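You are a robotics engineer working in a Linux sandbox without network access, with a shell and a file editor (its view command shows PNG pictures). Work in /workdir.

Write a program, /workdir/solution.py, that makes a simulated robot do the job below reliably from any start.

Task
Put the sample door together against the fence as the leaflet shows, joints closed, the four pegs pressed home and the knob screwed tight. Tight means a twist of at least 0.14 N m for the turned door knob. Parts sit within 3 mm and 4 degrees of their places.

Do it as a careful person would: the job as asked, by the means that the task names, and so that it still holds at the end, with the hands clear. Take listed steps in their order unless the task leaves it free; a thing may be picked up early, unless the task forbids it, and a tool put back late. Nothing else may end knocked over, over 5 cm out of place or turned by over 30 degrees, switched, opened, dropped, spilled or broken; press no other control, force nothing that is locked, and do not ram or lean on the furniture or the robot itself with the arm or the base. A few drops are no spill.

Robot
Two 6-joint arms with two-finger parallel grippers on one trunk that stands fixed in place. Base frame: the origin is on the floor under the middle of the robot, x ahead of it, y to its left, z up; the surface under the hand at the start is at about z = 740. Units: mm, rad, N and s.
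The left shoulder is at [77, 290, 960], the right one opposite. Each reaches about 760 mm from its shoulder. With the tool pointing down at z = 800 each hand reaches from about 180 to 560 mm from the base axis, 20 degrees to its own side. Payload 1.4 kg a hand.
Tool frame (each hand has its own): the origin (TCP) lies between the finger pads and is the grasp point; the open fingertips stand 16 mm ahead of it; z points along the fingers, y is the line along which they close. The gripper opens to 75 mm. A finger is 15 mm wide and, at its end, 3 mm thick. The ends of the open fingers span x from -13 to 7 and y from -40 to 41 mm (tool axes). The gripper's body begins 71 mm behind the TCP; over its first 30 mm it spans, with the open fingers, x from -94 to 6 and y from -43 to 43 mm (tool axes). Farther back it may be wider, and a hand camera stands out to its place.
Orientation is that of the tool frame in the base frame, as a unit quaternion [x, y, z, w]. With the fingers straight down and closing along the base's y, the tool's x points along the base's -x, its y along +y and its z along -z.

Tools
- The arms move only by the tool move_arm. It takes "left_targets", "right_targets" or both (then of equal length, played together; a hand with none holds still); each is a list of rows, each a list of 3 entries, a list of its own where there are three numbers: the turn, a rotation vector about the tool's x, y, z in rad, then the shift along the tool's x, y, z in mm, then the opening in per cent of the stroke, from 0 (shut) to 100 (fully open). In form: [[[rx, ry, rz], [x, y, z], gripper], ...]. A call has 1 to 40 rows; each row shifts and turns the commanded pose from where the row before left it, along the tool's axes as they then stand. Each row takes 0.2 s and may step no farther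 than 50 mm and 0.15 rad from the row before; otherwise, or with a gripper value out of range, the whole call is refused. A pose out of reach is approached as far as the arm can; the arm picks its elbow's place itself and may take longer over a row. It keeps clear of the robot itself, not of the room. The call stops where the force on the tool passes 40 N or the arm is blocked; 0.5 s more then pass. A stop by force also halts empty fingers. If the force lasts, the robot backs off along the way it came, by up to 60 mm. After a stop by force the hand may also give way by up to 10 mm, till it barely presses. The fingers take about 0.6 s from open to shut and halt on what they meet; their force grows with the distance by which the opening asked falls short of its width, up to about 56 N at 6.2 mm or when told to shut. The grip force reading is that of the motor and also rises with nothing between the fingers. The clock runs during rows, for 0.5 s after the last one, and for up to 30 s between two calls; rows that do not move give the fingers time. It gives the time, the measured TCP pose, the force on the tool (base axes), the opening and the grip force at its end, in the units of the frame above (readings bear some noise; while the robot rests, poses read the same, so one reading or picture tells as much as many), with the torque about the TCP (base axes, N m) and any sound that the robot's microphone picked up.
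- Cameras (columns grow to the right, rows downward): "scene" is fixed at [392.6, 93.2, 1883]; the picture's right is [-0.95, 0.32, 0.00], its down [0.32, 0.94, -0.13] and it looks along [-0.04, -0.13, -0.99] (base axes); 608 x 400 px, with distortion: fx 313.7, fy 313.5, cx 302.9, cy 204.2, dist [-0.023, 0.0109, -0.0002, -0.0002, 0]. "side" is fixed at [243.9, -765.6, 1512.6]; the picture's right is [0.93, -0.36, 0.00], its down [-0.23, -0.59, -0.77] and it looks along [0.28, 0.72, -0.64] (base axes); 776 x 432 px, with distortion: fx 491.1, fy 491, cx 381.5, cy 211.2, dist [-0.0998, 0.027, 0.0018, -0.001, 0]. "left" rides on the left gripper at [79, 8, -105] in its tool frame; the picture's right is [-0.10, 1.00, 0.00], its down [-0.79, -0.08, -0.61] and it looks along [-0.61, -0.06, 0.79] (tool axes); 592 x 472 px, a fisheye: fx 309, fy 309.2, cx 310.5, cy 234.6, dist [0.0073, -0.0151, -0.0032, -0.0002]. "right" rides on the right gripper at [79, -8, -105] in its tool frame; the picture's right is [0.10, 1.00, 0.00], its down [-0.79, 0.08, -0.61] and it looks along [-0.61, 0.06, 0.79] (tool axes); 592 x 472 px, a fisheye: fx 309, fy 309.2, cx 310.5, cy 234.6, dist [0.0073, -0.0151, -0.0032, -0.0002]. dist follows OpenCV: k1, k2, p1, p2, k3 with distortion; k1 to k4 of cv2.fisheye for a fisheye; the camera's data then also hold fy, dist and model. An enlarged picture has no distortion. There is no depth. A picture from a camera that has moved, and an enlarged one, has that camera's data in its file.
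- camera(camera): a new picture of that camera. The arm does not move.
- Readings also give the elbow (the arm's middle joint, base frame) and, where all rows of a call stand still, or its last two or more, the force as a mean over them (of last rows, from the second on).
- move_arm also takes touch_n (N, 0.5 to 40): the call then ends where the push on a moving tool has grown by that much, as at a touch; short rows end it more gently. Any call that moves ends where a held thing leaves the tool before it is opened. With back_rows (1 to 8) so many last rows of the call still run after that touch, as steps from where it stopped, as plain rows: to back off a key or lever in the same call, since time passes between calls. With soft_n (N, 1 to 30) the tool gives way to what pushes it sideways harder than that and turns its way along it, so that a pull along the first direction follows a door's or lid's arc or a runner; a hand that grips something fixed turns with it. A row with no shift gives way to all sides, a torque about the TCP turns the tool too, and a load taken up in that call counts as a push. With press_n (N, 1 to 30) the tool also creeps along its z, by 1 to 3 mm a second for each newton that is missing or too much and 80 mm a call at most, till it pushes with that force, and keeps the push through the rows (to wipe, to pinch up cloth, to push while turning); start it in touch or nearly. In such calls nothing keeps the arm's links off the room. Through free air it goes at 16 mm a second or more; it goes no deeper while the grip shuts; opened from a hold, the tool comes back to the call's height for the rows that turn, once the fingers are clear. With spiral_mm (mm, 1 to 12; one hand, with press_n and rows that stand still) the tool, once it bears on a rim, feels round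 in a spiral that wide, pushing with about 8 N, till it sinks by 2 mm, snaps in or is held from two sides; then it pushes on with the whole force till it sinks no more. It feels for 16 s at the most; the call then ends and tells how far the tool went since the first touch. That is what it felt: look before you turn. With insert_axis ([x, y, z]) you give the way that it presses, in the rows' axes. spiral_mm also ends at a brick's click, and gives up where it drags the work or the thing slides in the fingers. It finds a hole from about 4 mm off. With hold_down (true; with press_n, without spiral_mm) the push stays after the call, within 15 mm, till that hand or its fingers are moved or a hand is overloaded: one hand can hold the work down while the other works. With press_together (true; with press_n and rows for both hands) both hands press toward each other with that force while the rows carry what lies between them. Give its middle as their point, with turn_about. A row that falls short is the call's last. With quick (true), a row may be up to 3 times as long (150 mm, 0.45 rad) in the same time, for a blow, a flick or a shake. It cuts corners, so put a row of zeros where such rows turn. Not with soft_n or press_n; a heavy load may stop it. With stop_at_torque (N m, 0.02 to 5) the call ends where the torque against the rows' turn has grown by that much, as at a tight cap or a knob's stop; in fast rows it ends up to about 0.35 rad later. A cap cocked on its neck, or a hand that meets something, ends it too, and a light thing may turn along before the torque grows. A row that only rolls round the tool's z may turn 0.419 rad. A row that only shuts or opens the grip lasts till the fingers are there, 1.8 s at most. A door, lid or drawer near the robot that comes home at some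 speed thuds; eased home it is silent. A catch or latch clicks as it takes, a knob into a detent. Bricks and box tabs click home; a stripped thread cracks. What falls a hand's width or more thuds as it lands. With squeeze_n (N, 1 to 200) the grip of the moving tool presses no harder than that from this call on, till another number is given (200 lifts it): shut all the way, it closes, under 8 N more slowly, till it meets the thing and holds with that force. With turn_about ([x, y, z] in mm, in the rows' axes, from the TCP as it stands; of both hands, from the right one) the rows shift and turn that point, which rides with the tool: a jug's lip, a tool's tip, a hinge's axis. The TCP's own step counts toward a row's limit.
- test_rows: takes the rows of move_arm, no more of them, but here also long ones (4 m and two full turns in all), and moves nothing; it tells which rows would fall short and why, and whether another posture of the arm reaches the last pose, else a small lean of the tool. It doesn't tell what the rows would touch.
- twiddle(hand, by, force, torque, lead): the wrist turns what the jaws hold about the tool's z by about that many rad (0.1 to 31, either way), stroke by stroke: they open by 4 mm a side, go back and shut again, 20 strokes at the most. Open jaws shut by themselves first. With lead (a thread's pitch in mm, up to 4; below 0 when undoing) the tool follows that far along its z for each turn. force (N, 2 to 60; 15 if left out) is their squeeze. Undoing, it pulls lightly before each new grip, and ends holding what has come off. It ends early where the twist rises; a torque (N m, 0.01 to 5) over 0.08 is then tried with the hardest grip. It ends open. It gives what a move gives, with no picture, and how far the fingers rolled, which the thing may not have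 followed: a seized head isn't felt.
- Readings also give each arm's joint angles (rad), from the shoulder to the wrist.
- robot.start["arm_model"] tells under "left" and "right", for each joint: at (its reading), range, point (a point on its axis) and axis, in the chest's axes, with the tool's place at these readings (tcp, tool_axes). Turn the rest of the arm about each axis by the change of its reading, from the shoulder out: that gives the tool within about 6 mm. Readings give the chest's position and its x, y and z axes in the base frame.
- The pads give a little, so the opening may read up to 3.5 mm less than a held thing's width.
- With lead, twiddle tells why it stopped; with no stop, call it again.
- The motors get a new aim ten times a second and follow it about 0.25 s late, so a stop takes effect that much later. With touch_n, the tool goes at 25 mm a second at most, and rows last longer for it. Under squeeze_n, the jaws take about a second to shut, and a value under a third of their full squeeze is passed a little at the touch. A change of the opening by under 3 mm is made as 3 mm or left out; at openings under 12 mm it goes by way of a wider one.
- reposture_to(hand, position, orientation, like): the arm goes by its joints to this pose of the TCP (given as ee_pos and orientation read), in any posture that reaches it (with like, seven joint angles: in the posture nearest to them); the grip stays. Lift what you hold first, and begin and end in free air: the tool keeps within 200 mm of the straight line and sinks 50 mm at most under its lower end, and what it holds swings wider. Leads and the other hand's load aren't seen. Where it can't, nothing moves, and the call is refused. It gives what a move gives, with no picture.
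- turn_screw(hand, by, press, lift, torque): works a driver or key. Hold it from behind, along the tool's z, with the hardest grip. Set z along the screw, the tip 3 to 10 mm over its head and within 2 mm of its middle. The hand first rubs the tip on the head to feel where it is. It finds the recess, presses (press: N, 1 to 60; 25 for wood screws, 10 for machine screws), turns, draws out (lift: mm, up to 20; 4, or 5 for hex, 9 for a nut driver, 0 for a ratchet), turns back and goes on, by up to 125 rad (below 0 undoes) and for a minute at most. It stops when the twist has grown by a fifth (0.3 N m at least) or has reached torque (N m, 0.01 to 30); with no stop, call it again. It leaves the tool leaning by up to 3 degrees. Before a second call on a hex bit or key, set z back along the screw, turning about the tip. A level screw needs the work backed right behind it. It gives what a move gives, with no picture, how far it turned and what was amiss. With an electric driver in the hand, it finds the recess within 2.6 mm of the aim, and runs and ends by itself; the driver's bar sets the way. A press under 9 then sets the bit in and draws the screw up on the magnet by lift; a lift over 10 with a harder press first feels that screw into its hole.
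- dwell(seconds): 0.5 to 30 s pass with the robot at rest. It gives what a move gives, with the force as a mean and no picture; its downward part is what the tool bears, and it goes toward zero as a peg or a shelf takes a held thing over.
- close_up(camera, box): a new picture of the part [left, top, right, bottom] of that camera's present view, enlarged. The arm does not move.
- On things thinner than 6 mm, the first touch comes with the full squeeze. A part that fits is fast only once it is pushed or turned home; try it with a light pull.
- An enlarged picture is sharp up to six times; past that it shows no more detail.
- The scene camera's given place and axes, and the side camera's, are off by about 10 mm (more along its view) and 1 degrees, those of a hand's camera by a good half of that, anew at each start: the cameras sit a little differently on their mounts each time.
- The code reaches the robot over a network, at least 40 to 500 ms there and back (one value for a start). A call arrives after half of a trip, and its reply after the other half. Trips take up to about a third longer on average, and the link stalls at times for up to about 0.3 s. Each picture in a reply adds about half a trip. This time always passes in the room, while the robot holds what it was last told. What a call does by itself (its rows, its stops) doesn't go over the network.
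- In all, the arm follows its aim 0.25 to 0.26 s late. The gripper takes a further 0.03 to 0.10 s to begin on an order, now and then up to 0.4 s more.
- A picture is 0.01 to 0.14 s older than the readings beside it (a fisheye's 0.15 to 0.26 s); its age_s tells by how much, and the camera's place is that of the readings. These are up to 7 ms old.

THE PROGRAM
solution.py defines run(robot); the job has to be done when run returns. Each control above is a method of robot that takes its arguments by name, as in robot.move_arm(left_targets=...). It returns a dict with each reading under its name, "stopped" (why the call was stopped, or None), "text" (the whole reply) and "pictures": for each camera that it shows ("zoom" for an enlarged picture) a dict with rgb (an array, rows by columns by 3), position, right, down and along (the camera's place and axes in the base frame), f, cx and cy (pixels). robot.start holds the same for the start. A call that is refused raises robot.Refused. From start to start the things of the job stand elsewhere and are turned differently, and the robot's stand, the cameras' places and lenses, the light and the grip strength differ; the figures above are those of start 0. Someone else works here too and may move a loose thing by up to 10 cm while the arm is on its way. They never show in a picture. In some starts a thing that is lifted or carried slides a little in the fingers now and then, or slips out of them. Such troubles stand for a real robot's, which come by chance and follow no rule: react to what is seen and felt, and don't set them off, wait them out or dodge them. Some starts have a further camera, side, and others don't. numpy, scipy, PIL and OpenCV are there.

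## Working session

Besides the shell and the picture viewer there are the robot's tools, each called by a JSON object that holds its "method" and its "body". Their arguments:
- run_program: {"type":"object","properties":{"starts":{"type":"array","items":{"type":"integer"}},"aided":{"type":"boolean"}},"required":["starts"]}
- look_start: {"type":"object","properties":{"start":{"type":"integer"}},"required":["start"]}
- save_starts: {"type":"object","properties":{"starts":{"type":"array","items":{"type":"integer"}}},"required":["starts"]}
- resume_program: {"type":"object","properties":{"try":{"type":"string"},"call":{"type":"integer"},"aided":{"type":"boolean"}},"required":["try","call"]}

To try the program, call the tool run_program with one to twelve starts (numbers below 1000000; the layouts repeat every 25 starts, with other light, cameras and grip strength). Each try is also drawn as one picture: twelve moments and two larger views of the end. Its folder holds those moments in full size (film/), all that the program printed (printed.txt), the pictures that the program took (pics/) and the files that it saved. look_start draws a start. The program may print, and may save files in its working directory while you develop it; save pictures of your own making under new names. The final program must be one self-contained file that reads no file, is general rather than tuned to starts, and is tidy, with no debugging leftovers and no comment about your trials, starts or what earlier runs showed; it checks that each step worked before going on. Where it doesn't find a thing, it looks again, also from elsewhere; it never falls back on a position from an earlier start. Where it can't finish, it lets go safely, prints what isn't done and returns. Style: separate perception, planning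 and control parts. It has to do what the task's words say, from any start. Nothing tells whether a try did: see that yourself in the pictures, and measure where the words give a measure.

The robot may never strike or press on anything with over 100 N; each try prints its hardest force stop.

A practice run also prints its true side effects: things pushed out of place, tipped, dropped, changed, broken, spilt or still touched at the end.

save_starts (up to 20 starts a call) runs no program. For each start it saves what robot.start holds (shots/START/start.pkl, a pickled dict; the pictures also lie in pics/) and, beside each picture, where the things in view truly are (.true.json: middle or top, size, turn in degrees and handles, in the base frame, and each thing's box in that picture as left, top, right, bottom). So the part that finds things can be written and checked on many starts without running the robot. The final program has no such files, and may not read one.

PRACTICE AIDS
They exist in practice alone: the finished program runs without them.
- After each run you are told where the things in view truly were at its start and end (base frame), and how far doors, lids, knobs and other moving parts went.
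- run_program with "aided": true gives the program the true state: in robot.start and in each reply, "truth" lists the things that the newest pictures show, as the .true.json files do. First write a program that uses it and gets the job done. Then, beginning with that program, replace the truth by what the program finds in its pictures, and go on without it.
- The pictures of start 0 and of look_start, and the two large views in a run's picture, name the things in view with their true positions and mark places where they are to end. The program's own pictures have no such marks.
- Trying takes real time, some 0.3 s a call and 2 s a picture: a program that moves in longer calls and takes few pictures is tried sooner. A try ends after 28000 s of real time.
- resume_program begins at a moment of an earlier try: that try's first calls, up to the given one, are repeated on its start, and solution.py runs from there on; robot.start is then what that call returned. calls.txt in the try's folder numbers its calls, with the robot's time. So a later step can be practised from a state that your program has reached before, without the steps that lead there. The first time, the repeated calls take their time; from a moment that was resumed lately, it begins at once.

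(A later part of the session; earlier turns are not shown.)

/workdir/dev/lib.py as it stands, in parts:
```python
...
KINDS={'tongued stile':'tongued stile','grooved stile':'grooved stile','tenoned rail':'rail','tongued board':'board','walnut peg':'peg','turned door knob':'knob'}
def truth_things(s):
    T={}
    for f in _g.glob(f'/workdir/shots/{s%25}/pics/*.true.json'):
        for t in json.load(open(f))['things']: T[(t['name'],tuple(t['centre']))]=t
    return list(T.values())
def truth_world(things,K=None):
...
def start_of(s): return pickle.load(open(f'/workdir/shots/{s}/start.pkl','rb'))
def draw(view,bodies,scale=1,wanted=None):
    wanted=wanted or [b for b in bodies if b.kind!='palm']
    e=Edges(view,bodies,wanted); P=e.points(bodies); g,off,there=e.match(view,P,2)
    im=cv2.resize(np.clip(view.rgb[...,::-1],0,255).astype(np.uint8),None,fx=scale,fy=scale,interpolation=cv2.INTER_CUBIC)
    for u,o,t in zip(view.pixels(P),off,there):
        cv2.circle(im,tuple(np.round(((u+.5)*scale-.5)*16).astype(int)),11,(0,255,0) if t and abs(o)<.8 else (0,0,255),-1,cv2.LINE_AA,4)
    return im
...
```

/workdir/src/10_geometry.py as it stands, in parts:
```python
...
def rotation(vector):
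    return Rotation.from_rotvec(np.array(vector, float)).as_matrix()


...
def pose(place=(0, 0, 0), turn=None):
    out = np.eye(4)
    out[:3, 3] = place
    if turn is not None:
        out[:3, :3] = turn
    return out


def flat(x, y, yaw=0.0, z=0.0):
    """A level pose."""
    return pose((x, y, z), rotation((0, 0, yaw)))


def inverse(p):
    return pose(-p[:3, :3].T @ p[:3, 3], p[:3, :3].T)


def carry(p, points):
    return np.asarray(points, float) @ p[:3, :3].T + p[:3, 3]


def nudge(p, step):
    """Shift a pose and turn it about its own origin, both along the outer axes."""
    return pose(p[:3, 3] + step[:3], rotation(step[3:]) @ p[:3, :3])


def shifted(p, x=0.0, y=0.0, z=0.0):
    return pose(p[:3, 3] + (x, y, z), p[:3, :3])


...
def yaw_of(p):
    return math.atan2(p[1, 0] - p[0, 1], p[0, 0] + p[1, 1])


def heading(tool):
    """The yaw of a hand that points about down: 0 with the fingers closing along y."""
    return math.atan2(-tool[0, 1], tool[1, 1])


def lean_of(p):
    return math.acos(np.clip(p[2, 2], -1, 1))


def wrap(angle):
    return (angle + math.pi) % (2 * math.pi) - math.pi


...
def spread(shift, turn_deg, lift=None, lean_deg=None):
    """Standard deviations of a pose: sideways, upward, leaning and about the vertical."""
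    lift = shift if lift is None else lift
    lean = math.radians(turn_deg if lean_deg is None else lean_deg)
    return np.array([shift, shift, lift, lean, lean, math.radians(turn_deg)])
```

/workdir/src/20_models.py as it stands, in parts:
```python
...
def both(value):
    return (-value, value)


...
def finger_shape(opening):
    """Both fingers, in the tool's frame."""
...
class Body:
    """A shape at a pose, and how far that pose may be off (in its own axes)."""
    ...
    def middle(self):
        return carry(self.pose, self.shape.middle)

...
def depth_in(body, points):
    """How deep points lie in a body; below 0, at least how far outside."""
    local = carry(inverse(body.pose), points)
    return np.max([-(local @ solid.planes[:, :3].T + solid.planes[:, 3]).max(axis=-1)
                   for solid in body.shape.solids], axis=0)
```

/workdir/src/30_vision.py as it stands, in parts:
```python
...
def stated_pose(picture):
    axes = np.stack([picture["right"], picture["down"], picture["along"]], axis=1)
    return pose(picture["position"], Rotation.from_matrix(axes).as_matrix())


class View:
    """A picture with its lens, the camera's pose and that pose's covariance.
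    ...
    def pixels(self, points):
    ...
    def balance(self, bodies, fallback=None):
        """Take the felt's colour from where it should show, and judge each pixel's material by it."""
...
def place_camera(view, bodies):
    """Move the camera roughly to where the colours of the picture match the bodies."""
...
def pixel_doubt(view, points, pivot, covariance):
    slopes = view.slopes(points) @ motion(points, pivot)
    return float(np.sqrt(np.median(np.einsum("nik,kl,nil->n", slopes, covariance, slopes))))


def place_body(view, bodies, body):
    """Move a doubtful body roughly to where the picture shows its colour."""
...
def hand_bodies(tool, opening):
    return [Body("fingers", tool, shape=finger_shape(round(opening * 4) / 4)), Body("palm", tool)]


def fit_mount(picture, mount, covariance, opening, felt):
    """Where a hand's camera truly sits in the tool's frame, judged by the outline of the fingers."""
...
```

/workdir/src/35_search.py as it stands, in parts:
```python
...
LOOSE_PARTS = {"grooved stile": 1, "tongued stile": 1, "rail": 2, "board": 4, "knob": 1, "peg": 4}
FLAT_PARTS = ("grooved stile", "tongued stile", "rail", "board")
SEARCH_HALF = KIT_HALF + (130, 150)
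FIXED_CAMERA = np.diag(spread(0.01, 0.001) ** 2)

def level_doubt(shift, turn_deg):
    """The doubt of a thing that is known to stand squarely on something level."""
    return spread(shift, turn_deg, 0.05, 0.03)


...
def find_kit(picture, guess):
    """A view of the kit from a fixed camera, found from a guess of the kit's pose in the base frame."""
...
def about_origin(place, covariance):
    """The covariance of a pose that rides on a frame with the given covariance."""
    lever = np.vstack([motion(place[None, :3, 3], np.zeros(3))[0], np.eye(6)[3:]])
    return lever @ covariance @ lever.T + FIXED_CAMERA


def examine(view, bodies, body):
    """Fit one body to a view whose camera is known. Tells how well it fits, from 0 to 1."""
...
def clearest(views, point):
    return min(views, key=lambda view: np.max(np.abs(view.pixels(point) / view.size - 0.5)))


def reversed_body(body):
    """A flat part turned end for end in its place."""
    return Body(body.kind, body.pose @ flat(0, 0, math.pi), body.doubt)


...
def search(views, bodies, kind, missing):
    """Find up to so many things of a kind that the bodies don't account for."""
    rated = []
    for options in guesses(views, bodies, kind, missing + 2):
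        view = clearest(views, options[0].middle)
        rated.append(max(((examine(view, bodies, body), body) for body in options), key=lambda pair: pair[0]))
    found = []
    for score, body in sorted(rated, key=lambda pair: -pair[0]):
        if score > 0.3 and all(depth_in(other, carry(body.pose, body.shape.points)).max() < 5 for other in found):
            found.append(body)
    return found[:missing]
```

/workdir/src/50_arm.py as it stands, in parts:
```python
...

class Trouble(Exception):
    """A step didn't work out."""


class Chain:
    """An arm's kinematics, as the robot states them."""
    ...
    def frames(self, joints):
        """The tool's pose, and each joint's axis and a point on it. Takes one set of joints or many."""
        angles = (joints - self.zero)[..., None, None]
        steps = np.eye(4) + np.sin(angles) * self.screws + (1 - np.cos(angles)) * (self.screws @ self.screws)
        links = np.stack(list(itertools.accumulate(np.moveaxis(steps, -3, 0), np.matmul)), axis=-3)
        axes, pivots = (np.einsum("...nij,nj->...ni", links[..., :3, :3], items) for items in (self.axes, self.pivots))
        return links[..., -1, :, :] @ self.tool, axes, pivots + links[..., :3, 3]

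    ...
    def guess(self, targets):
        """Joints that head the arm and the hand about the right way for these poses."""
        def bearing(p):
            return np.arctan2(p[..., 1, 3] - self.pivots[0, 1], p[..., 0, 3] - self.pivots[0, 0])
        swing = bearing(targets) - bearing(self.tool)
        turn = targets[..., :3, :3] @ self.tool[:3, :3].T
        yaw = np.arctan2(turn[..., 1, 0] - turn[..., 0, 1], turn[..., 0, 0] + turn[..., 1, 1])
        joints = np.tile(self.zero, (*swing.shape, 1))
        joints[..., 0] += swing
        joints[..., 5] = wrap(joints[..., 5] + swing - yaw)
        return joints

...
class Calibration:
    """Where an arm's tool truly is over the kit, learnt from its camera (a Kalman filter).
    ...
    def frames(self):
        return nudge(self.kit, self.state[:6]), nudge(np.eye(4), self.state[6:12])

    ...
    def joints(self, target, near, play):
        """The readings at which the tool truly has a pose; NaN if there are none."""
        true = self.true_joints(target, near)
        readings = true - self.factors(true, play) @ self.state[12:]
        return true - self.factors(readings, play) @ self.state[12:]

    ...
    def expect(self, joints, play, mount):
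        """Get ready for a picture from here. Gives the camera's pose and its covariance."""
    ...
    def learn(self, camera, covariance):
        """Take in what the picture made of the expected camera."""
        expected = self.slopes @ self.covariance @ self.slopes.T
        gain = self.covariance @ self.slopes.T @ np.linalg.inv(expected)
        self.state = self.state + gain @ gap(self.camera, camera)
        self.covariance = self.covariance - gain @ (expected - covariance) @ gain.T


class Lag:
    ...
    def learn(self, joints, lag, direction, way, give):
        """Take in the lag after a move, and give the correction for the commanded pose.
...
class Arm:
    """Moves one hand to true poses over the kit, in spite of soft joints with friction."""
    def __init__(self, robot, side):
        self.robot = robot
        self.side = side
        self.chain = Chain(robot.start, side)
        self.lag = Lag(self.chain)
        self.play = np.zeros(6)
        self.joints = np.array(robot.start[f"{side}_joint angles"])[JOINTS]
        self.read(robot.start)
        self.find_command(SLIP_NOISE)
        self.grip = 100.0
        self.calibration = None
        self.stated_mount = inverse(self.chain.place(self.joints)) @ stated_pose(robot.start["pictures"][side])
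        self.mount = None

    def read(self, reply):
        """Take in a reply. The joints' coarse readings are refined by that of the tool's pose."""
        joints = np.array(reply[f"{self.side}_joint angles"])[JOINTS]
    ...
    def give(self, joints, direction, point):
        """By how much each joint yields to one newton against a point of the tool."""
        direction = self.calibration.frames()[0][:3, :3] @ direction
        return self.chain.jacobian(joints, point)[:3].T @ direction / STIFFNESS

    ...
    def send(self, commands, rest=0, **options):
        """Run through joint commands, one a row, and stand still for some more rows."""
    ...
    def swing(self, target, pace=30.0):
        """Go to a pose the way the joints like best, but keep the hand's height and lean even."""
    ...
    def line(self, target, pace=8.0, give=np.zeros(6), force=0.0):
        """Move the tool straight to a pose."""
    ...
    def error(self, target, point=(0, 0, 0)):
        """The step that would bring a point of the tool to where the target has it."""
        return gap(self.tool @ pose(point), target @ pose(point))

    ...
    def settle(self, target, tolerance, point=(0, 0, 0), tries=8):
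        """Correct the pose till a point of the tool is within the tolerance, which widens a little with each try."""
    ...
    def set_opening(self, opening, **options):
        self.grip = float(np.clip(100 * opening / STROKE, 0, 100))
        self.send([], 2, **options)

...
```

View /workdir/start0/pics/000_scene.png

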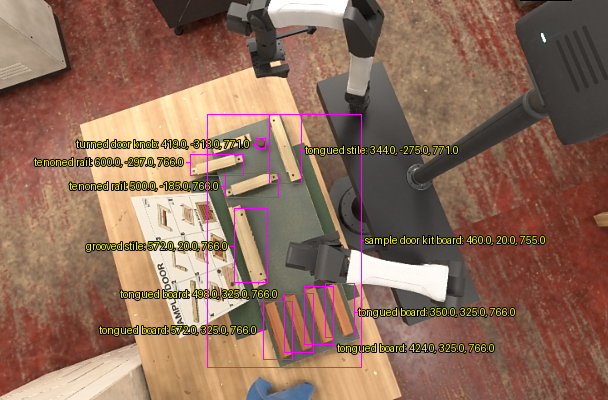

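```bash
cd /workdir; cat > src/38_bench.py <<'E'

# ----------------------------------------------------------------------------
# Perception: keeping track of the bench
# ----------------------------------------------------------------------------

LIKELY_KIT = flat(485, -30, 0, TABLE_HEIGHT + KIT_HEIGHT)
LEAST_DOUBT = level_doubt(0.3, 0.12)
FOUND = 0.4


class Trouble(Exception):
    """A step didn't work out."""


def is_level(body):
    return body.doubt[3] < 0.01


class Bench:
    """Where the kit and its parts are, as the cameras have shown them."""

    def __init__(self, robot):
        self.robot = robot
        self.kit = Body("kit", np.eye(4))
        self.parts = []
        self.frame = LIKELY_KIT
        self.felt = {}
        self.stale = True

    @property
    def bodies(self):
        return [self.kit] + self.parts

    def others(self, *parts):
        return [body for body in self.bodies if body not in parts]

    def of_kind(self, kind):
        return [part for part in self.parts if part.kind == kind]

    def missing(self, kind):
        return LOOSE_PARTS[kind] - len(self.of_kind(kind))

    def overview(self):
        """Enlarged views of the kit and the table round it from the scene camera."""
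        picture = self.robot.camera(camera="scene")["pictures"]["scene"]
        whole = find_kit(picture, self.frame)
        if whole is None:
            raise Trouble("the kit board doesn't show in the scene camera")
        self.frame = stated_pose(picture) @ inverse(whole.pose)
        views = []
        for y in (-310, 0, 310):
            corners = whole.pixels(np.array(box((-230, 190), (y - 190, y + 190), (0,)), float))
            limits = np.r_[np.maximum(corners.min(axis=0), 0), np.minimum(corners.max(axis=0), whole.size - 1)]
            picture = self.robot.close_up(camera="scene", box=[int(limit) for limit in limits])["pictures"]["zoom"]
            place = inverse(self.frame) @ stated_pose(picture)
            view = View(picture, place, about_origin(place, np.diag(spread(2, 0.2, 4, 0.3) ** 2)))
            view.balance([self.kit], whole.felt)
            Fit(view, self.bodies, [self.kit], {}, (5, 4, 3, 2))
            views.append(view)
        return views

    def survey(self):
        """With both hands empty and out of the way, check the known parts and find the missing ones."""
        views = self.overview()
        known, self.parts = self.parts, []
        holder = [Body("peg", flat(x, HOLDER_Y, 0, 2), level_doubt(0.5, 0.01)) for x in HOLDER_XS]
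        for part in known or [Body("grooved stile", flat(FENCE_X - 19, 0), level_doubt(2, 1))] + holder:
            seen = Body(part.kind, part.pose, np.maximum(part.doubt, level_doubt(1.5, 1)))
            rest = [self.kit] + [other for other in known if other is not part]
            if examine(clearest(views, part.middle), rest, seen) > 0.3:
                self.parts.append(part if np.linalg.norm(seen.middle - part.middle) < 3 else seen)
        for kind in LOOSE_PARTS:
            if self.missing(kind):
                self.parts += search(views, self.bodies, kind, self.missing(kind))
        self.stale = False

    def hand_view(self, arm):
        """A picture from a hand, set where the arm's calibration has it."""
        picture = arm.picture()
        if arm.mount is None:
            rough = View(picture, arm.tool @ arm.stated_mount, None)
            rough.balance(self.bodies + hand_bodies(arm.tool, arm.opening))
            arm.mount = fit_mount(picture, arm.stated_mount, np.diag(spread(6, 0.4) ** 2), arm.opening, rough.felt)[0].pose
        camera, covariance = arm.calibration.expect(arm.joints, arm.play, arm.mount)
        view = View(picture, camera, covariance, hand_bodies(arm.tool, arm.opening))
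        if arm.held:
            arm.held.pose = arm.tool @ arm.hold
            view.riders.append(arm.held)
        view.balance(self.bodies + view.riders, self.felt.get(arm.side))
        return view

    def align(self, view, unsure):
        """Fit a hand's camera, and the parts, to its picture."""
        bodies = self.bodies + view.riders
        wanted = [body for body in bodies if body.kind not in ("fingers", "palm")]
        priors = {item: item.pose for item in [view] + wanted}
        ahead = carry(view.pose, [[0, 0, 150]])
        if pixel_doubt(view, ahead, view.pose[:3, 3], view.covariance) > 5:
            place_camera(view, bodies)
            view.balance(bodies, view.felt)
            priors.update({rider: rider.pose for rider in view.riders})
        for body in unsure:
            place_body(view, bodies, body)
        return Fit(view, bodies, wanted, priors)

    def look(self, arm, *unsure):
        """Look through a hand's camera. This corrects the arm's calibration, the parts in view and the one held."""
        view = self.hand_view(arm)
        unsure = [*unsure, arm.held] if arm.held else unsure
        before = {body: body.pose for body in self.parts + view.riders}
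        expected, covariance = view.pose, view.covariance
        for widening in (1, 3, 8):
            view.covariance = covariance * widening ** 2
            fit = self.align(view, unsure)
            if fit.share > 0.4:
                break
            view.pose = expected
            for body, place in before.items():
                body.pose = place
        else:
            raise Trouble(f"the kit doesn't show as expected in the {arm.side} camera")
        arm.calibration.learn(view.pose, fit.covariance)
        self.felt[arm.side] = view.felt
        if arm.held:
            arm.hold = inverse(view.pose @ inverse(arm.mount)) @ arm.held.pose
        for part in self.parts:
            if fit.shares[part] > 0.3:
                part.doubt = np.maximum(fit.doubts[part], LEAST_DOUBT) if is_level(part) else part.doubt
            elif fit.counts[part] > 150 and part not in unsure:
                self.stale = True
        return view, fit

    def inspect(self, arm, part):
        """Look at a part before taking it: is it there, and which way round? Gives the part as it now lies."""
        part.doubt = np.maximum(part.doubt, level_doubt(2, 1.5))
        view, fit = self.look(arm, part)
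        rest = self.others(part)
        options = [Body(part.kind, part.pose, np.maximum(part.doubt, level_doubt(2, 1.5)))]
        if part.kind in FLAT_PARTS:
            options.append(reversed_body(options[0]))
        score, best = max(((examine(view, rest, option), option) for option in options), key=lambda pair: pair[0])
        self.parts.remove(part)
        if score < FOUND:
            found = search([view], self.bodies, part.kind, 1)
            if not found:
                raise Trouble(f"the {part.kind} isn't where it was")
            best = found[0]
        elif best is options[0]:
            best = part
        self.parts.append(best)
        return best
E
python3 - <<'E'
s=open('/workdir/src/50_arm.py').read()
s=s.replace('''class Trouble(Exception):
    """A step didn't work out."""


''','')
s=s.replace("        self.mount = None\n","        self.mount = None\n        self.held = None\n        self.hold = None\n")
open('/workdir/src/50_arm.py','w').write(s)
s=open('/workdir/src/35_search.py').read()
s=s.replace("if score > 0.3 and all(","if score > FOUND and all(").replace("FIXED_CAMERA =","FOUND = 0.4\nFIXED_CAMERA =",1)
open('/workdir/src/35_search.py','w').write(s)
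s=open('/workdir/src/38_bench.py').read().replace("FOUND = 0.4\n","")
open('/workdir/src/38_bench.py','w').write(s)
E
cat > src/40_planning.py <<'E'

# ----------------------------------------------------------------------------
# Planning: grips, free places and routes
# ----------------------------------------------------------------------------

DOWN = np.diag([-1.0, 1.0, -1.0])
FINGERTIP = 16.0
TRAVEL_HEIGHT = 50.0
FINGER_ROOM = 8.0
JOINT_ROOM = 0.08
HAND_CORNERS = np.array(box((-94, 6), both(43), (-71, -101)) + box((60, 100), both(30), (-90, -125)), float)


def pointing(x, y, z, yaw, tilt):
    """A tool pose with the fingertips over (x, y) and z above the ground, swung forward by tilt."""
    turn = rotation((0, 0, yaw)) @ rotation((0, -tilt, 0)) @ DOWN
    return pose((x, y, z + 6.5 * abs(math.sin(tilt))), turn) @ pose((0, 0, -FINGERTIP))


def raised(tool, height=TRAVEL_HEIGHT):
    return shifted(tool, z=height)


class Grip:
    """A way to hold a part: the tool's pose in the part's frame, the width between the pads and a cost."""

    def __init__(self, tool, width, cost):
        self.tool = tool
        self.width = width
        self.cost = cost


@functools.lru_cache(maxsize=None)
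def flat_grips(kind, offsets=(0, -25, 25, -50, 50), tilts=(0, 10, 20, 30, 40)):
    """Grips across a flat part, along its length and with the hand leaning along it."""
    shape = SHAPES[kind]
    size = shape.high - shape.low
    along = 0.0 if size[0] > size[1] else math.pi / 2
    grips = []
    for yaw, offset, tilt in itertools.product((along, along + math.pi), offsets, np.radians(tilts)):
        tool = flat(*shape.middle[:2], yaw) @ pointing(offset + 7 * math.tan(tilt), 0, 3, 0, tilt)
        grips.append(Grip(tool, size[:2].min(), (offset / 45) ** 2 + 2 * (tilt - 0.1) ** 2))
    return grips


def room(points, bodies):
    """At least how far points lie from all these bodies."""
    centre = points.mean(axis=0)
    reach = np.linalg.norm(points - centre, axis=1).max() + 15
    near = [body for body in bodies
            if np.linalg.norm(body.middle - centre) < reach + np.linalg.norm(body.shape.high - body.shape.low) / 2]
    return min([15.0, points[:, 2].min() + KIT_HEIGHT] + [-depth_in(body, points).max() for body in near])


def hand_fits(tool, opening, bodies):
    fingers = carry(tool, finger_shape(float(round(opening))).points[::4])
    return room(fingers, bodies) > 1.5 and room(carry(tool, HAND_CORNERS), bodies) > 10


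def strain(arm, tools):
    """For each tool pose and the one high above it: a cost that grows as the joints near their ends."""
    tools = np.array(tools)
    high = tools.copy()
    high[..., 2, 3] += TRAVEL_HEIGHT + 5
    margins = arm.calibration.margins(np.array([tools, high]).reshape(-1, 4, 4)).reshape(2, *tools.shape[:-2]).min(axis=0)
    return np.where(margins > JOINT_ROOM, 0.1 / np.maximum(margins, JOINT_ROOM) ** 1.3, np.inf)


def ways(arms, grips, places):
    """For each arm and grip, the cost of holding a part at each of these poses."""
    tools = [[place @ grip.tool for place in places] for grip in grips]
    return {(arm, grip): costs for arm in arms for grip, costs in zip(grips, strain(arm, tools))}


def best_way(arms, grips, places, bodies):
    """The arm and grip that best hold a part at all these poses, with room for the fingers; None if none does."""
    rated = [(costs.max() + grip.cost, arm, grip) for (arm, grip), costs in ways(arms, grips, places).items()]
    for cost, arm, grip in sorted(rated, key=lambda option: option[0]):
        if cost < np.inf and all(hand_fits(place @ grip.tool, grip.width + 2 * FINGER_ROOM, bodies) for place in places):
            return arm, grip
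    return None


def free_places(kind, bodies, yaws):
    """Poses in which a part lies well on the mat with room all round it."""
    shape = SHAPES[kind]
    outline = shape.points[::6] * (1, 1, 0) + (0, 0, 9)
    for x, y, yaw in itertools.product(range(-120, 101, 20), range(-380, 381, 30), yaws):
        points = carry(flat(x, y, yaw), outline)
        if np.all(np.abs(points[:, :2]) < KIT_HALF - 4) and room(points, bodies) >= 15:
            yield flat(x, y, yaw)


def stopover(arms, part, goals, bodies):
    """A free place from which a part can go on to its goals with a new grip; None if there is none."""
    places = list(free_places(part.kind, bodies, np.radians([0, 90, 180, 270])))
    if not places:
        return None
    grips = flat_grips(part.kind, (0, -40, 40), (0, 20, 35))
    total = np.zeros(len(places))
    for ends in ([part.pose], goals):
        costs = [np.full(len(places), np.inf)]
        for (arm, grip), at_ends in ways(arms, grips, ends).items():
            if at_ends.max() < np.inf:
                costs.append(np.maximum(at_ends.max(), ways([arm], [grip], places)[arm, grip]) + grip.cost)
        total += np.min(costs, axis=0) + [np.linalg.norm(place[:3, 3] - ends[0][:3, 3]) / 600 for place in places]
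    for index in np.argsort(total)[:20]:
        if total[index] < np.inf and best_way(arms, flat_grips(part.kind), [part.pose, places[index]], bodies):
            return places[index]
    return None
E
cat > src/60_skills.py <<'E'

# ----------------------------------------------------------------------------
# Control: handling the parts
# ----------------------------------------------------------------------------

FINE = spread(0.7, 0.4, 0.8, 0.8)
COARSE = spread(1.5, 1.2, 1.3, 1.5)


class Worker:
    """Picks, places and pushes parts with one hand at a time, while the other keeps out of the way."""

    def __init__(self, robot):
        self.bench = Bench(robot)
        self.arms = [Arm(robot, side) for side in ("left", "right")]
        self.busy = set(self.arms)
        for arm in self.arms:
            arm.calibration = Calibration(arm.chain, self.bench.frame)

    def rise(self, arm):
        """Lift the hand, and what it holds, clear of everything on the kit."""
        tool = arm.tool
        points = [carry(tool, finger_shape(0).corners)]
        if arm.held:
            points.append(carry(tool @ arm.hold, arm.held.shape.corners))
        lacking = TRAVEL_HEIGHT - np.vstack(points)[:, 2].min()
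        if lacking > 5:
            arm.line(raised(tool, lacking), pace=10)

    def park(self, arm):
        if arm in self.busy:
            self.rise(arm)
            outward = math.radians(60 if arm.side == "left" else -60)
            shoulder = arm.chain.pivots[0]
            place = flat(*shoulder[:2], outward, 1000) @ pose((240, 0, 0), rotation((0, -0.25, 0)) @ DOWN)
            arm.swing(inverse(arm.calibration.frames()[0]) @ place, pace=40)
            self.busy.remove(arm)

    def survey(self):
        for arm in self.arms:
            self.park(arm)
        self.bench.survey()

    def employ(self, arm):
        """Get a hand ready to move over the kit. The first time, it gets its bearings from high up."""
        for other in self.arms:
            if other is not arm:
                self.park(other)
        self.busy.add(arm)
        if arm.mount is None:
            arm.calibration = Calibration(arm.chain, self.bench.frame)
            side = 1 if arm.side == "left" else -1
            for x, y, z, yaw, tilt in ((-40, 90, 130, 0, 0.3), (-90, 130, 100, -1.2, 0.2), (-20, 250, 90, 0, 0.3)):
                arm.swing(pointing(x, side * y, z, side * yaw, tilt))
                self.bench.look(arm)

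    def travel(self, arm, tool):
        """Go high over a tool pose."""
        self.employ(arm)
        self.rise(arm)
        arm.swing(raised(tool))

    def pick(self, arm, part, grip):
        """Take a part from under the hand."""
        arm.set_opening(grip.width + 2 * FINGER_ROOM)
        arm.line(raised(part.pose @ grip.tool, THICKNESS + 4))
        view, fit = self.bench.look(arm, part)
        if fit.shares[part] < 0.3:
            raise Trouble(f"the {part.kind} has gone from under the hand")
        arm.line(part.pose @ grip.tool, pace=5)
        arm.settle(part.pose @ grip.tool, COARSE)
        arm.set_opening(0)
        arm.send([], 2)
        if not grip.width - 5 < arm.opening < grip.width + 2.5:
            raise Trouble(f"the fingers missed the {part.kind}")
        self.bench.parts.remove(part)
        slip = gap(inverse(grip.tool), inverse(arm.tool) @ part.pose) * (1, 0, 1, 0, 1, 0)
        arm.held, arm.hold = part, nudge(inverse(grip.tool), slip)
        part.doubt = spread(2, 2)

    def bring(self, arm, place, tolerance, point=(0, 0, 0)):
        """Bring a point of the held part to where a pose of the part has it, checking by the camera."""
        arm.line(place @ inverse(arm.hold), pace=6)
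        for _ in range(3):
            self.bench.look(arm)
            target, lever = place @ inverse(arm.hold), carry(arm.hold, point)
            if np.all(np.abs(arm.error(target, lever)) < 1.3 * tolerance):
                return
            arm.settle(target, tolerance, lever)

    def let_go(self, arm):
        part, place = arm.held, arm.tool @ arm.hold
        arm.set_opening(arm.opening + 2 + 2 * FINGER_ROOM)
        arm.held = None
        self.bench.parts.append(part)
        part.pose, part.doubt = flat(*place[:2, 3], yaw_of(place)), level_doubt(1.5, 1)
        self.rise(arm)
        self.bench.look(arm, part)

    def take(self, part, goals):
        """Pick a part up in a grip that serves at the goals, setting it down on the way where it needs a new one."""
        for _ in range(6):
            bodies, grips = self.bench.others(part), flat_grips(part.kind)
            way, stop = best_way(self.arms, grips, [part.pose, *goals], bodies), None
            if way is None:
                stop = stopover(self.arms, part, goals, bodies)
                if stop is None:
                    raise Trouble(f"no hand can take the {part.kind}")
                way = best_way(self.arms, grips, [part.pose, stop], bodies)
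            arm, grip = way
            planned = part.pose
            self.travel(arm, planned @ grip.tool)
            part = self.bench.inspect(arm, part)
            if np.any(np.abs(gap(planned, part.pose)) > spread(6, 5)):
                continue
            self.pick(arm, part, grip)
            if stop is None:
                return arm
            self.put(arm, stop)
        raise Trouble(f"the {part.kind} doesn't stay where it is seen")

    def hover(self, arm, place):
        """Carry the held part to just over a place on the mat."""
        self.travel(arm, place @ inverse(arm.hold))
        self.bench.look(arm)
        self.bring(arm, raised(place, THICKNESS + 5), COARSE)

    def put(self, arm, place):
        self.hover(arm, place)
        self.bring(arm, raised(place, 2), COARSE)
        arm.line(raised(place, -0.5) @ inverse(arm.hold))
        self.let_go(arm)
E
cat > dev/harness.py <<'E'
"""dev: logging hooks. use: from harness import *; hook(robot)"""
import sys; sys.path.insert(0,'/workdir/dev')
import lib
from lib import *
import traceback,os
class G: n=0; K=None; truth=[]; f=None; robot=None; calls=0; t=0; pics=True
def log(*a):
    if G.f is None: G.f=open('log.txt','w')
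    print(f'[{G.calls}]',*a,file=G.f); G.f.flush()
def v(x,n=1): return '('+' '.join(f'{a:.{n}f}' for a in np.ravel(x))+')'
def ps(P): return v([*P[:3,3],np.degrees(yaw_of(P)),np.degrees(lean_of(P))])
def ts(T): return v([*T[:3,3],np.degrees(heading(T)),np.degrees(np.arccos(np.clip(-T[2,2],-1,1)))])
def es(e): return v(np.r_[e[:3],np.degrees(e[3:])])
class Logged:
    def __init__(s,r): s._r=r; s.start=r.start; s.Refused=r.Refused
    def __getattr__(s,name):
        f=getattr(s._r,name)
        def call(**k):
            out=f(**k); G.calls+=1; G.t=out.get('t',G.t)
            if 'truth' in out and out.get('pictures'): G.truth=out['truth']
            opts={a:b for a,b in k.items() if 'targets' not in a}
            if out.get('stopped') or (name not in('camera','close_up') and opts): log(name,opts,'STOP:',out.get('stopped'),[(a,b) for a,b in out.items() if not any(a.startswith(p) for p in('left_','right_','chest','text','truth','pictures','stopped','left joints','right joints'))])
            elif any('sound' in a or 'reach' in a for a in out): log(name,[(a,b) for a,b in out.items() if 'sound' in a or 'reach' in a])
            return out
        return call
def truth_of(part):
    if G.K is None: return ''
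    c=[t for t in G.truth if KINDS.get(t['name'])==part.kind]
    if not c: return 'T?'
    t=min(c,key=lambda t:np.linalg.norm(carry(inverse(G.K),t['centre'])-part.middle))
    return 'T'+v([*(carry(inverse(G.K),t['centre'])-part.middle),wrap(np.radians(t['yaw']+(-90 if part.kind=='tongued stile' else 90)))*57.3,t['tilt']])
def trace(cls,name,show):
    f=getattr(cls,name)
    def g(self,*a,**k):
        n=G.calls
        try: r=f(self,*a,**k)
        except Trouble as e: log(name,'TROUBLE',e); raise
        s=show(self,r,G.calls-n,*a,**k)
        if s is not None: log(name,s)
        return r
    setattr(cls,name,g)
def show_look(b,r,n,arm,*unsure):
    view,fit=r; G.n+=1
    if G.pics: cv2.imwrite(f'v{G.n:03d}.jpg',draw(view,b.bodies+view.riders,1.5),[1,80])
    d=gap(arm.calibration.camera,view.pose); tool=view.pose@inverse(arm.mount); d=gap(arm.calibration.camera@inverse(arm.mount),tool)
    s=f'#{G.n} {arm.side[0]} {ts(tool)} sh {fit.share:.2f}/{fit.count} d{es(d)}'
    for p in list(unsure)+([arm.held] if arm.held else []): s+=f' | {p.kind[:7]} {ps(p.pose)} {fit.shares.get(p,-1):.2f}/{fit.counts.get(p,0)} {truth_of(p)}'
    low=[f'{p.kind[:5]}{v(p.pose[:2,3],0)}{fit.shares[p]:.2f}/{fit.counts[p]}' for p in b.parts if fit.counts[p]>100 and fit.shares[p]<.4]
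    return s+(' LOW '+' '.join(low) if low else '')
def hook(robot):
    if 'truth' in robot.start:
        k=[t for t in robot.start['truth'] if 'kit' in t['name']]
        if k: G.K=flat(*k[0]['centre'][:2],0,757)
    trace(Bench,'look',show_look)
    trace(Bench,'survey',lambda b,r,n:' '.join(f'{p.kind[:7]}{ps(p.pose)}' for p in b.parts))
    trace(Bench,'inspect',lambda b,r,n,arm,p:None if r is p else f'changed to {ps(r.pose)}')
    trace(Arm,'settle',lambda a,r,n,T,tol,point=(0,0,0),**k:f'{n}x left {es(a.error(T,point))}' if n else None)
    trace(Arm,'line',lambda a,r,n,T,*x,**k:f'{ts(T)} err {es(a.error(T))} F{v(a.reply[a.side+"_wrist_force"])} f={a.lag.force:.1f}')
    trace(Arm,'swing',lambda a,r,n,T,*x,**k:f'{a.side[0]} {ts(T)} err {es(a.error(T))}')
    trace(Worker,'pick',lambda w,r,n,arm,p,g:f'{p.kind} opening {arm.opening} force {arm.reply[arm.side+"_gripper_force"]}')
    G.robot=Logged(robot); return G.robot
def guarded(f,robot):
    t=time.time()
    try: f(hook(robot))
    except Exception: log(traceback.format_exc()); print(traceback.format_exc()[-900:])
    print('real %.0f s, cpu %.0f s, looks %d'%(time.time()-t,time.process_time(),G.n))
E
cat > solution.py <<'E'
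import sys; sys.path.insert(0,'/workdir/dev')
from harness import *
def main(robot):
    w=Worker(robot); w.survey(); b=w.bench
    for place in (flat(21,-111),flat(21,111,math.pi)):
        rail=max([r for r in b.of_kind('rail') if abs(r.pose[1,3])>150],key=lambda r:r.pose[1,3])
        start=shifted(place,x=-32)
        arm=w.take(rail,[start,place]); w.hover(arm,start)
        tip=(99*np.sign(place[0,0]),0,9)
        w.bring(arm,raised(start,0.8),FINE,tip)
        for x in(-22,-12,-4,0):
            T=shifted(place,x=x,z=.6)@inverse(arm.hold); arm.line(T,pace=3); b.look(arm)
        T=shifted(place,x=1,z=.3)@inverse(arm.hold); g=arm.give(arm.joints,np.array([1.,0,0]),carry(arm.hold,tip))
        arm.line(T,give=g,force=3); b.look(arm)
        arm.line(arm.tool); b.look(arm)
        w.let_go(arm)
def run(robot): guarded(main,robot)
E
```

```text
(no output)
```

{"method": "run_program", "body": {"starts": [11], "aided": true}}

```text
start 11: the program ran to its end; ended at 0 s after 0 calls; force stops 0; side effects: none; picture: runs/018_start11/film.png
truly, at the start (base frame, mm): tongued stile middle [344.0, -325.0, 771.0], turned 90.0 degrees; tenoned rail middle [500.0, -235.0, 766.0], turned -90.0 degrees; tenoned rail middle [500.0, -310.0, 766.0], turned -90.0 degrees; tongued board middle [350.0, 275.0, 766.0], turned -90.0 degrees; tongued board middle [424.0, 275.0, 766.0], turned -90.0 degrees; tongued board middle [498.0, 275.0, 766.0], turned -90.0 degrees; tongued board middle [572.0, 275.0, 766.0], turned -90.0 degrees; walnut peg middle [465.0, -405.0, 776.0], turned 0.0 degrees; walnut peg middle [503.0, -405.0, 776.0], turned 0.0 degrees; walnut peg middle [541.0, -405.0, 776.0], turned 0.0 degrees; walnut peg middle [579.0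, -405.0, 776.0], turned 0.0 degrees; turned door knob middle [413.0, -386.0, 771.0], turned -163.0 degrees; sample door kit board middle [460.0, -30.0, 755.0], turned -90.0 degrees; grooved stile middle [572.0, -30.0, 766.0], turned -90.0 degrees
truly, at the end (base frame, mm): tongued stile middle [344.0, -325.0, 771.0], turned 90.0 degrees; tenoned rail middle [500.0, -235.0, 766.0], turned -90.0 degrees; tenoned rail middle [500.0, -310.0, 766.0], turned -90.0 degrees; tongued board middle [350.0, 275.0, 766.0], turned -90.0 degrees; tongued board middle [424.0, 275.0, 766.0], turned -90.0 degrees; tongued board middle [498.0, 275.0, 766.0], turned -90.0 degrees; tongued board middle [572.0, 275.0, 766.0], turned -90.0 degrees; walnut peg middle [465.0, -405.0, 776.0], turned 0.0 degrees; walnut peg middle [503.0, -405.0, 776.0], turned 0.0 degrees; walnut peg middle [541.0, -405.0, 776.0], turned 0.0 degrees; walnut peg middle [579.0, -405.0, 776.0], turned 0.0 degrees; turned door knob middle [413.0, -386.0, 771.0], turned -163.0 degrees; sample door kit board middle [460.0, -30.0, 755.0], turned -90.0 degrees; grooved stile middle [572.0, -30.0, 766.0], turned -90.0 degrees
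d
    try: f(hook(robot))
         ~^^^^^^^^^^^^^
  File "solution.py", line 4, in main
    w=Worker(robot); w.survey(); b=w.bench
                     ~~~~~~~~^^
  File "/workdir/src/60_skills.py", line 41, in survey
    self.park(arm)
    ~~~~~~~~~^^^^^
  File "/workdir/src/60_skills.py", line 36, in park
    arm.swing(inverse(arm.calibration.frames()[0]) @ place, pace=40)
    ~~~~~~~~~^^^^^^^^^^^^^^^^^^^^^^^^^^^^^^^^^^^^^^^^^^^^^^^^^^^^^^^
  File "/workdir/dev/harness.py", line 36, in g
    try: r=f(self,*a,**k)
           ~^^^^^^^^^^^^^
  File "/workdir/src/50_arm.py", line 310, in swing
    start, goal = self.tool, self.joints_for(target)
                             ~~~~~~~~~~~~~~~^^^^^^^^
  File "/workdir/src/50_arm.py", line 256, in joints_for
    raise Trouble(f"the {self.side} arm can't reach {np.round(target[:3, 3])}")
lib.Trouble: the left arm can't reach [-305.  538.  243.]

real 0 s, cpu 0 s, looks 0
```

```bash
cd /workdir; cut -c1-260 runs/018_start11/log.txt
```

```text
[0] swing TROUBLE the left arm can't reach [-305.  538.  243.]
[0] Traceback (most recent call last):
  File "/workdir/dev/harness.py", line 64, in guarded
    try: f(hook(robot))
         ~^^^^^^^^^^^^^
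  File "solution.py", line 4, in main
    w=Worker(robot); w.survey(); b=w.bench
                     ~~~~~~~~^^
  File "/workdir/src/60_skills.py", line 41, in survey
    self.park(arm)
    ~~~~~~~~~^^^^^
  File "/workdir/src/60_skills.py", line 36, in park
    arm.swing(inverse(arm.calibration.frames()[0]) @ place, pace=40)
    ~~~~~~~~~^^^^^^^^^^^^^^^^^^^^^^^^^^^^^^^^^^^^^^^^^^^^^^^^^^^^^^^
  File "/workdir/dev/harness.py", line 36, in g
    try: r=f(self,*a,**k)
           ~^^^^^^^^^^^^^
  File "/workdir/src/50_arm.py", line 310, in swing
    start, goal = self.tool, self.joints_for(target)
                             ~~~~~~~~~~~~~~~^^^^^^^^
  File "/workdir/src/50_arm.py", line 256, in joints_for
    raise Trouble(f"the {self.side} arm can't reach {np.round(target[:3, 3])}")
lib.Trouble: the left arm can't reach [-305.  538.  243.]
```

```bash
cd /workdir; cat > dev/ed.py <<'E'
def sub(f,a,b,n=1):
    f='/workdir/'+f; s=open(f).read(); assert s.count(a)>=1,(f,a); open(f,'w').write(s.replace(a,b) if n==0 else s.replace(a,b,n))
def between(f,a,b,new):
    f='/workdir/'+f; s=open(f).read(); i=s.index(a); j=s.index(b,i) if b else len(s); open(f,'w').write(s[:i]+new+s[j:])
E
python3 - <<'E'
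import sys; sys.path.insert(0,'/workdir/dev')
from ed import *
sub('src/50_arm.py','''        joints[..., 0] += swing
        joints[..., 5] = wrap(joints[..., 5] + swing - yaw)
''','''        joints[..., 0] += swing * np.sign(self.axes[0, 2])
        joints[..., 5] = wrap(joints[..., 5] + (yaw - swing) * np.sign(self.axes[5, 2]))
''')
between('src/60_skills.py','            outward =','            self.busy.remove','''            arm.swing(arm.calibration.tool(PARKED, arm.play), pace=40)
''')
sub('src/60_skills.py','COARSE = ','PARKED = np.array([-1.05, 0.0, 1.8, 1.3, math.pi / 2, 0.0])\nCOARSE = ')
E
cat > /tmp/a.py <<'E'
import sys; sys.path.insert(0,'/workdir/dev')
from harness import *
class R: pass
for s in range(25):
    r=R(); r.start=start_of(s); w=Worker(r); K,B=truth_world(truth_things(s)); out=''
    for a in w.arms:
        a.calibration=Calibration(a.chain,K); side=1 if a.side=='left' else -1
        if s==0: print(a.chain.place(PARKED)[:3,3],a.chain.axes.round(1).tolist(),a.chain.low,a.chain.high)
        out+=v(a.calibration.margins(np.array([pointing(x,side*y,z,side*yaw,tilt) for x, y, z, yaw, tilt in ((-40, 90, 130, 0, 0.3), (-90, 130, 100, -1.2, 0.2), (-20, 250, 90, 0, 0.3))])),2)
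    t=time.time()
    rails=sorted([b for b in B if b.kind=='rail'],key=lambda b:-b.pose[1,3]); boards=sorted([b for b in B if b.kind=='board'],key=lambda b:b.pose[0,3]); st=[b for b in B if b.kind=='tongued stile']
    for p,goals in [(rails[0],[flat(-11,-111),flat(21,-111)]),(rails[-1],[flat(-11,111,np.pi),flat(21,111,np.pi)])]+[(b,[flat(-103,0)]) for b in boards]+[(b,[flat(-100,0)]) for b in st]:
        B.remove(p); way=best_way(w.arms,flat_grips(p.kind),[p.pose,*goals],B)
        if way: out+=f' {way[0].side[0]}{ts(way[1].tool).split()[-1][:-3]}'
        else:
            so=stopover(w.arms,p,goals,B); out+=' X' if so is None else ' S'+v([*so[:2,3],yaw_of(so)*57.3],0)
    print(s,v(K[:2,3],0),out,'%.0fs'%(time.time()-t))
E
python3 /tmp/a.py
```

```text
[178.46 506.46 984.98] [[0.0, 0.0, -1.0], [0.5, 0.9, 0.0], [0.5, 0.9, 0.0], [0.5, 0.9, 0.0], [0.9, -0.5, 0.0], [-0.0, 0.0, 1.0]] [-2.58 -1.54  0.5  -1.54  0.03 -2.06] [3.02 2.06 3.05 1.54 3.11 2.06]
[ 178.46 -506.89  984.97] [[0.0, 0.0, 1.0], [0.5, 0.8, 0.0], [0.5, 0.8, 0.0], [0.5, 0.8, 0.0], [-0.8, 0.5, 0.0], [-0.0, -0.0, -1.0]] [-2.58 -1.54  0.5  -1.54  0.03 -2.06] [3.02 2.06 3.05 1.54 3.11 2.06]
0 (460 20) (0.68 0.73 0.91)(0.63 0.71 0.90) r10 X l0 l0 l0 l0 r10 1s
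1 (460 20) (0.68 0.73 0.91)(0.63 0.71 0.90) r10 X X l0 l0 l0 r10 1s
2 (510 -30) (0.51 0.62 0.80)(0.61 0.65 0.82) r20 X l10 l10 l10 X r10 1s
3 (510 20) (0.59 0.65 0.82)(0.53 0.63 0.81) r20 X l0 l0 l0 X r10 1s
4 (510 20) (0.59 0.65 0.82)(0.53 0.62 0.81) r20 X l10 l10 l0 X r10 1s
5 (460 -130) (0.37 0.60 0.81)(0.77 0.71 0.89) r10 r30 l20 l20 l20 l40 r0 0s
6 (460 -30) (0.61 0.71 0.89)(0.69 0.73 0.91) r10 X l10 l10 l10 l20 r0 1s
7 (510 -80) (0.36 0.57 0.76)(0.66 0.65 0.82) r20 X l20 l20 l20 X r0 1s
8 (510 -80) (0.36 0.56 0.76)(0.66 0.65 0.82) r20 X r10 l20 l20 X r0 1s
9 (510 -30) (0.51 0.62 0.80)(0.61 0.65 0.82) r20 X l10 l10 l10 X r10 1s
10 (510 -30) (0.51 0.62 0.80)(0.61 0.65 0.82) r20 X l10 l10 l10 X r0 1s
11 (460 -30) (0.61 0.71 0.89)(0.69 0.73 0.91) r10 X l10 l10 l10 l20 r0 1s
12 (510 70) (0.65 0.65 0.82)(0.41 0.58 0.77) r30 X X l0 l0 X r20 1s
13 (460 20) (0.68 0.73 0.91)(0.63 0.71 0.90) r10 X X l0 l0 l0 r10 1s
14 (510 -30) (0.51 0.62 0.80)(0.61 0.65 0.82) r20 X l10 l10 l10 X r10 1s
15 (510 20) (0.59 0.65 0.82)(0.53 0.63 0.81) r20 X X l10 l0 X r10 1s
16 (460 -30) (0.61 0.71 0.89)(0.69 0.73 0.91) r10 r30 l10 l10 l10 l20 r10 0s
17 (510 -80) (0.36 0.56 0.76)(0.66 0.65 0.82) r20 X l20 l20 l20 X r0 1s
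18 (510 20) (0.59 0.65 0.82)(0.53 0.63 0.81) r20 X l10 l10 l0 X r10 1s
19 (510 -30) (0.51 0.62 0.80)(0.61 0.65 0.82) r20 r30 l10 l10 l10 X r0 1s
20 (460 -30) (0.61 0.71 0.89)(0.69 0.73 0.91) r10 X l10 l10 l10 l20 r0 1s
21 (510 -80) (0.36 0.57 0.76)(0.66 0.65 0.82) r20 X l20 l20 l20 X r0 1s
22 (510 20) (0.59 0.65 0.82)(0.53 0.63 0.81) r20 X l0 l10 l0 X r10 1s
23 (460 70) (0.73 0.73 0.91)(0.53 0.68 0.86) r20 X X l0 l0 l0 r10 1s
24 (510 -80) (0.35 0.56 0.76)(0.66 0.65 0.82) r20 X l20 l20 l20 X r0 1s
```

```bash
cd /workdir; python3 - <<'E'
import sys; sys.path.insert(0,'/workdir/dev')
from ed import *
sub('src/40_planning.py','(1, 1, 0) + (0, 0, 9)','(1, 1, 0) + (0, 0, 13.5)')
sub('src/40_planning.py','room(points, bodies) >= 15','room(points, bodies) > 13')
E
python3 /tmp/a.py | tail -25 | sed 's/(0[^)]*)//g'
```

```text
0 (460 20)  r10 S(-20 40 90) l0 l0 l0 l0 r10 1s
1 (460 20)  r10 S(-60 -20 90) X l0 l0 l0 r10 3s
2 (510 -30)  r20 S(-60 10 90) l10 l10 l10 X r10 3s
3 (510 20)  r20 S(-80 -20 90) l0 l0 l0 X r10 3s
4 (510 20)  r20 S(-80 -20 90) l10 l10 l0 X r10 3s
5 (460 -130)  r10 r30 l20 l20 l20 l40 r0 0s
6 (460 -30)  r10 S(-60 10 90) l10 l10 l10 l20 r0 1s
7 (510 -80)  r20 S(-60 40 90) l20 l20 l20 X r0 3s
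8 (510 -80)  r20 S(-60 40 90) r10 l20 l20 X r0 3s
9 (510 -30)  r20 S(-60 10 90) l10 l10 l10 X r10 3s
10 (510 -30)  r20 S(-60 10 90) l10 l10 l10 X r0 3s
11 (460 -30)  r10 S(-60 10 90) l10 l10 l10 l20 r0 1s
12 (510 70)  r30 S(-80 -50 90) X l0 l0 X r20 6s
13 (460 20)  r10 S(-40 -20 90) S(-120 250 180) l0 l0 l0 r10 3s
14 (510 -30)  r20 S(-60 10 90) l10 l10 l10 X r10 3s
15 (510 20)  r20 S(-80 -20 90) X l10 l0 X r10 5s
16 (460 -30)  r10 r30 l10 l10 l10 l20 r10 0s
17 (510 -80)  r20 S(-60 40 90) l20 l20 l20 X r0 3s
18 (510 20)  r20 S(-80 -20 90) l10 l10 l0 X r10 3s
19 (510 -30)  r20 r30 l10 l10 l10 X r0 2s
20 (460 -30)  r10 S(-60 10 90) l10 l10 l10 l20 r0 1s
21 (510 -80)  r20 S(-60 40 90) l20 l20 l20 X r0 3s
22 (510 20)  r20 S(-80 -20 90) l0 l10 l0 X r10 3s
23 (460 70)  r20 S(-40 -50 90) S(-120 220 180) l0 l0 l0 r10 3s
24 (510 -80)  r20 S(-60 40 90) l20 l20 l20 X r0 3s
```

{"method": "run_program", "body": {"starts": [11], "aided": true}}

```text
start 11: the program ran to its end; ended at 231 s after 163 calls; force stops 0; side effects: none; picture: runs/019_start11/film.png
truly, at the start (base frame, mm): tongued stile middle [344.0, -325.0, 771.0], turned 90.0 degrees; tenoned rail middle [500.0, -235.0, 766.0], turned -90.0 degrees; tenoned rail middle [500.0, -310.0, 766.0], turned -90.0 degrees; tongued board middle [350.0, 275.0, 766.0], turned -90.0 degrees; tongued board middle [424.0, 275.0, 766.0], turned -90.0 degrees; tongued board middle [498.0, 275.0, 766.0], turned -90.0 degrees; tongued board middle [572.0, 275.0, 766.0], turned -90.0 degrees; walnut peg middle [465.0, -405.0, 776.0], turned 0.0 degrees; walnut peg middle [503.0, -405.0, 776.0], turned 0.0 degrees; walnut peg middle [541.0, -405.0, 776.0], turned 0.0 degrees; walnut peg middle [579.0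, -405.0, 776.0], turned 0.0 degrees; turned door knob middle [413.0, -386.0, 771.0], turned -163.0 degrees; sample door kit board middle [460.0, -30.0, 755.0], turned -90.0 degrees; grooved stile middle [572.0, -30.0, 766.0], turned -90.0 degrees
truly, at the end (base frame, mm): tongued stile middle [344.0, -325.0, 771.0], turned 90.0 degrees; tenoned rail middle [481.0, -141.0, 766.0], turned -90.0 degrees; tenoned rail middle [460.0, 80.0, 766.0], turned 89.0 degrees; tongued board middle [350.0, 275.0, 766.0], turned -90.0 degrees; tongued board middle [424.0, 275.0, 766.0], turned -90.0 degrees; tongued board middle [498.0, 275.0, 766.0], turned -90.0 degrees; tongued board middle [572.0, 275.0, 766.0], turned -90.0 degrees; walnut peg middle [465.0, -405.0, 776.0], turned 0.0 degrees; walnut peg middle [503.0, -405.0, 776.0], turned 0.0 degrees; walnut peg middle [541.0, -405.0, 776.0], turned 0.0 degrees; walnut peg middle [579.0, -405.0, 776.0], turned 0.0 degrees; turned door knob middle [413.0, -386.0, 771.0], turned -163.0 degrees; sample door kit board middle [460.0, -30.0, 755.0], turned -90.0 degrees; grooved stile middle [573.0, -30.0, 766.0], turned -90.0 degrees; sample door leaflet middle [753.0, -82.0, 873.0], turned -94.0 degrees
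real 339 s, cpu 31 s, looks 38
```

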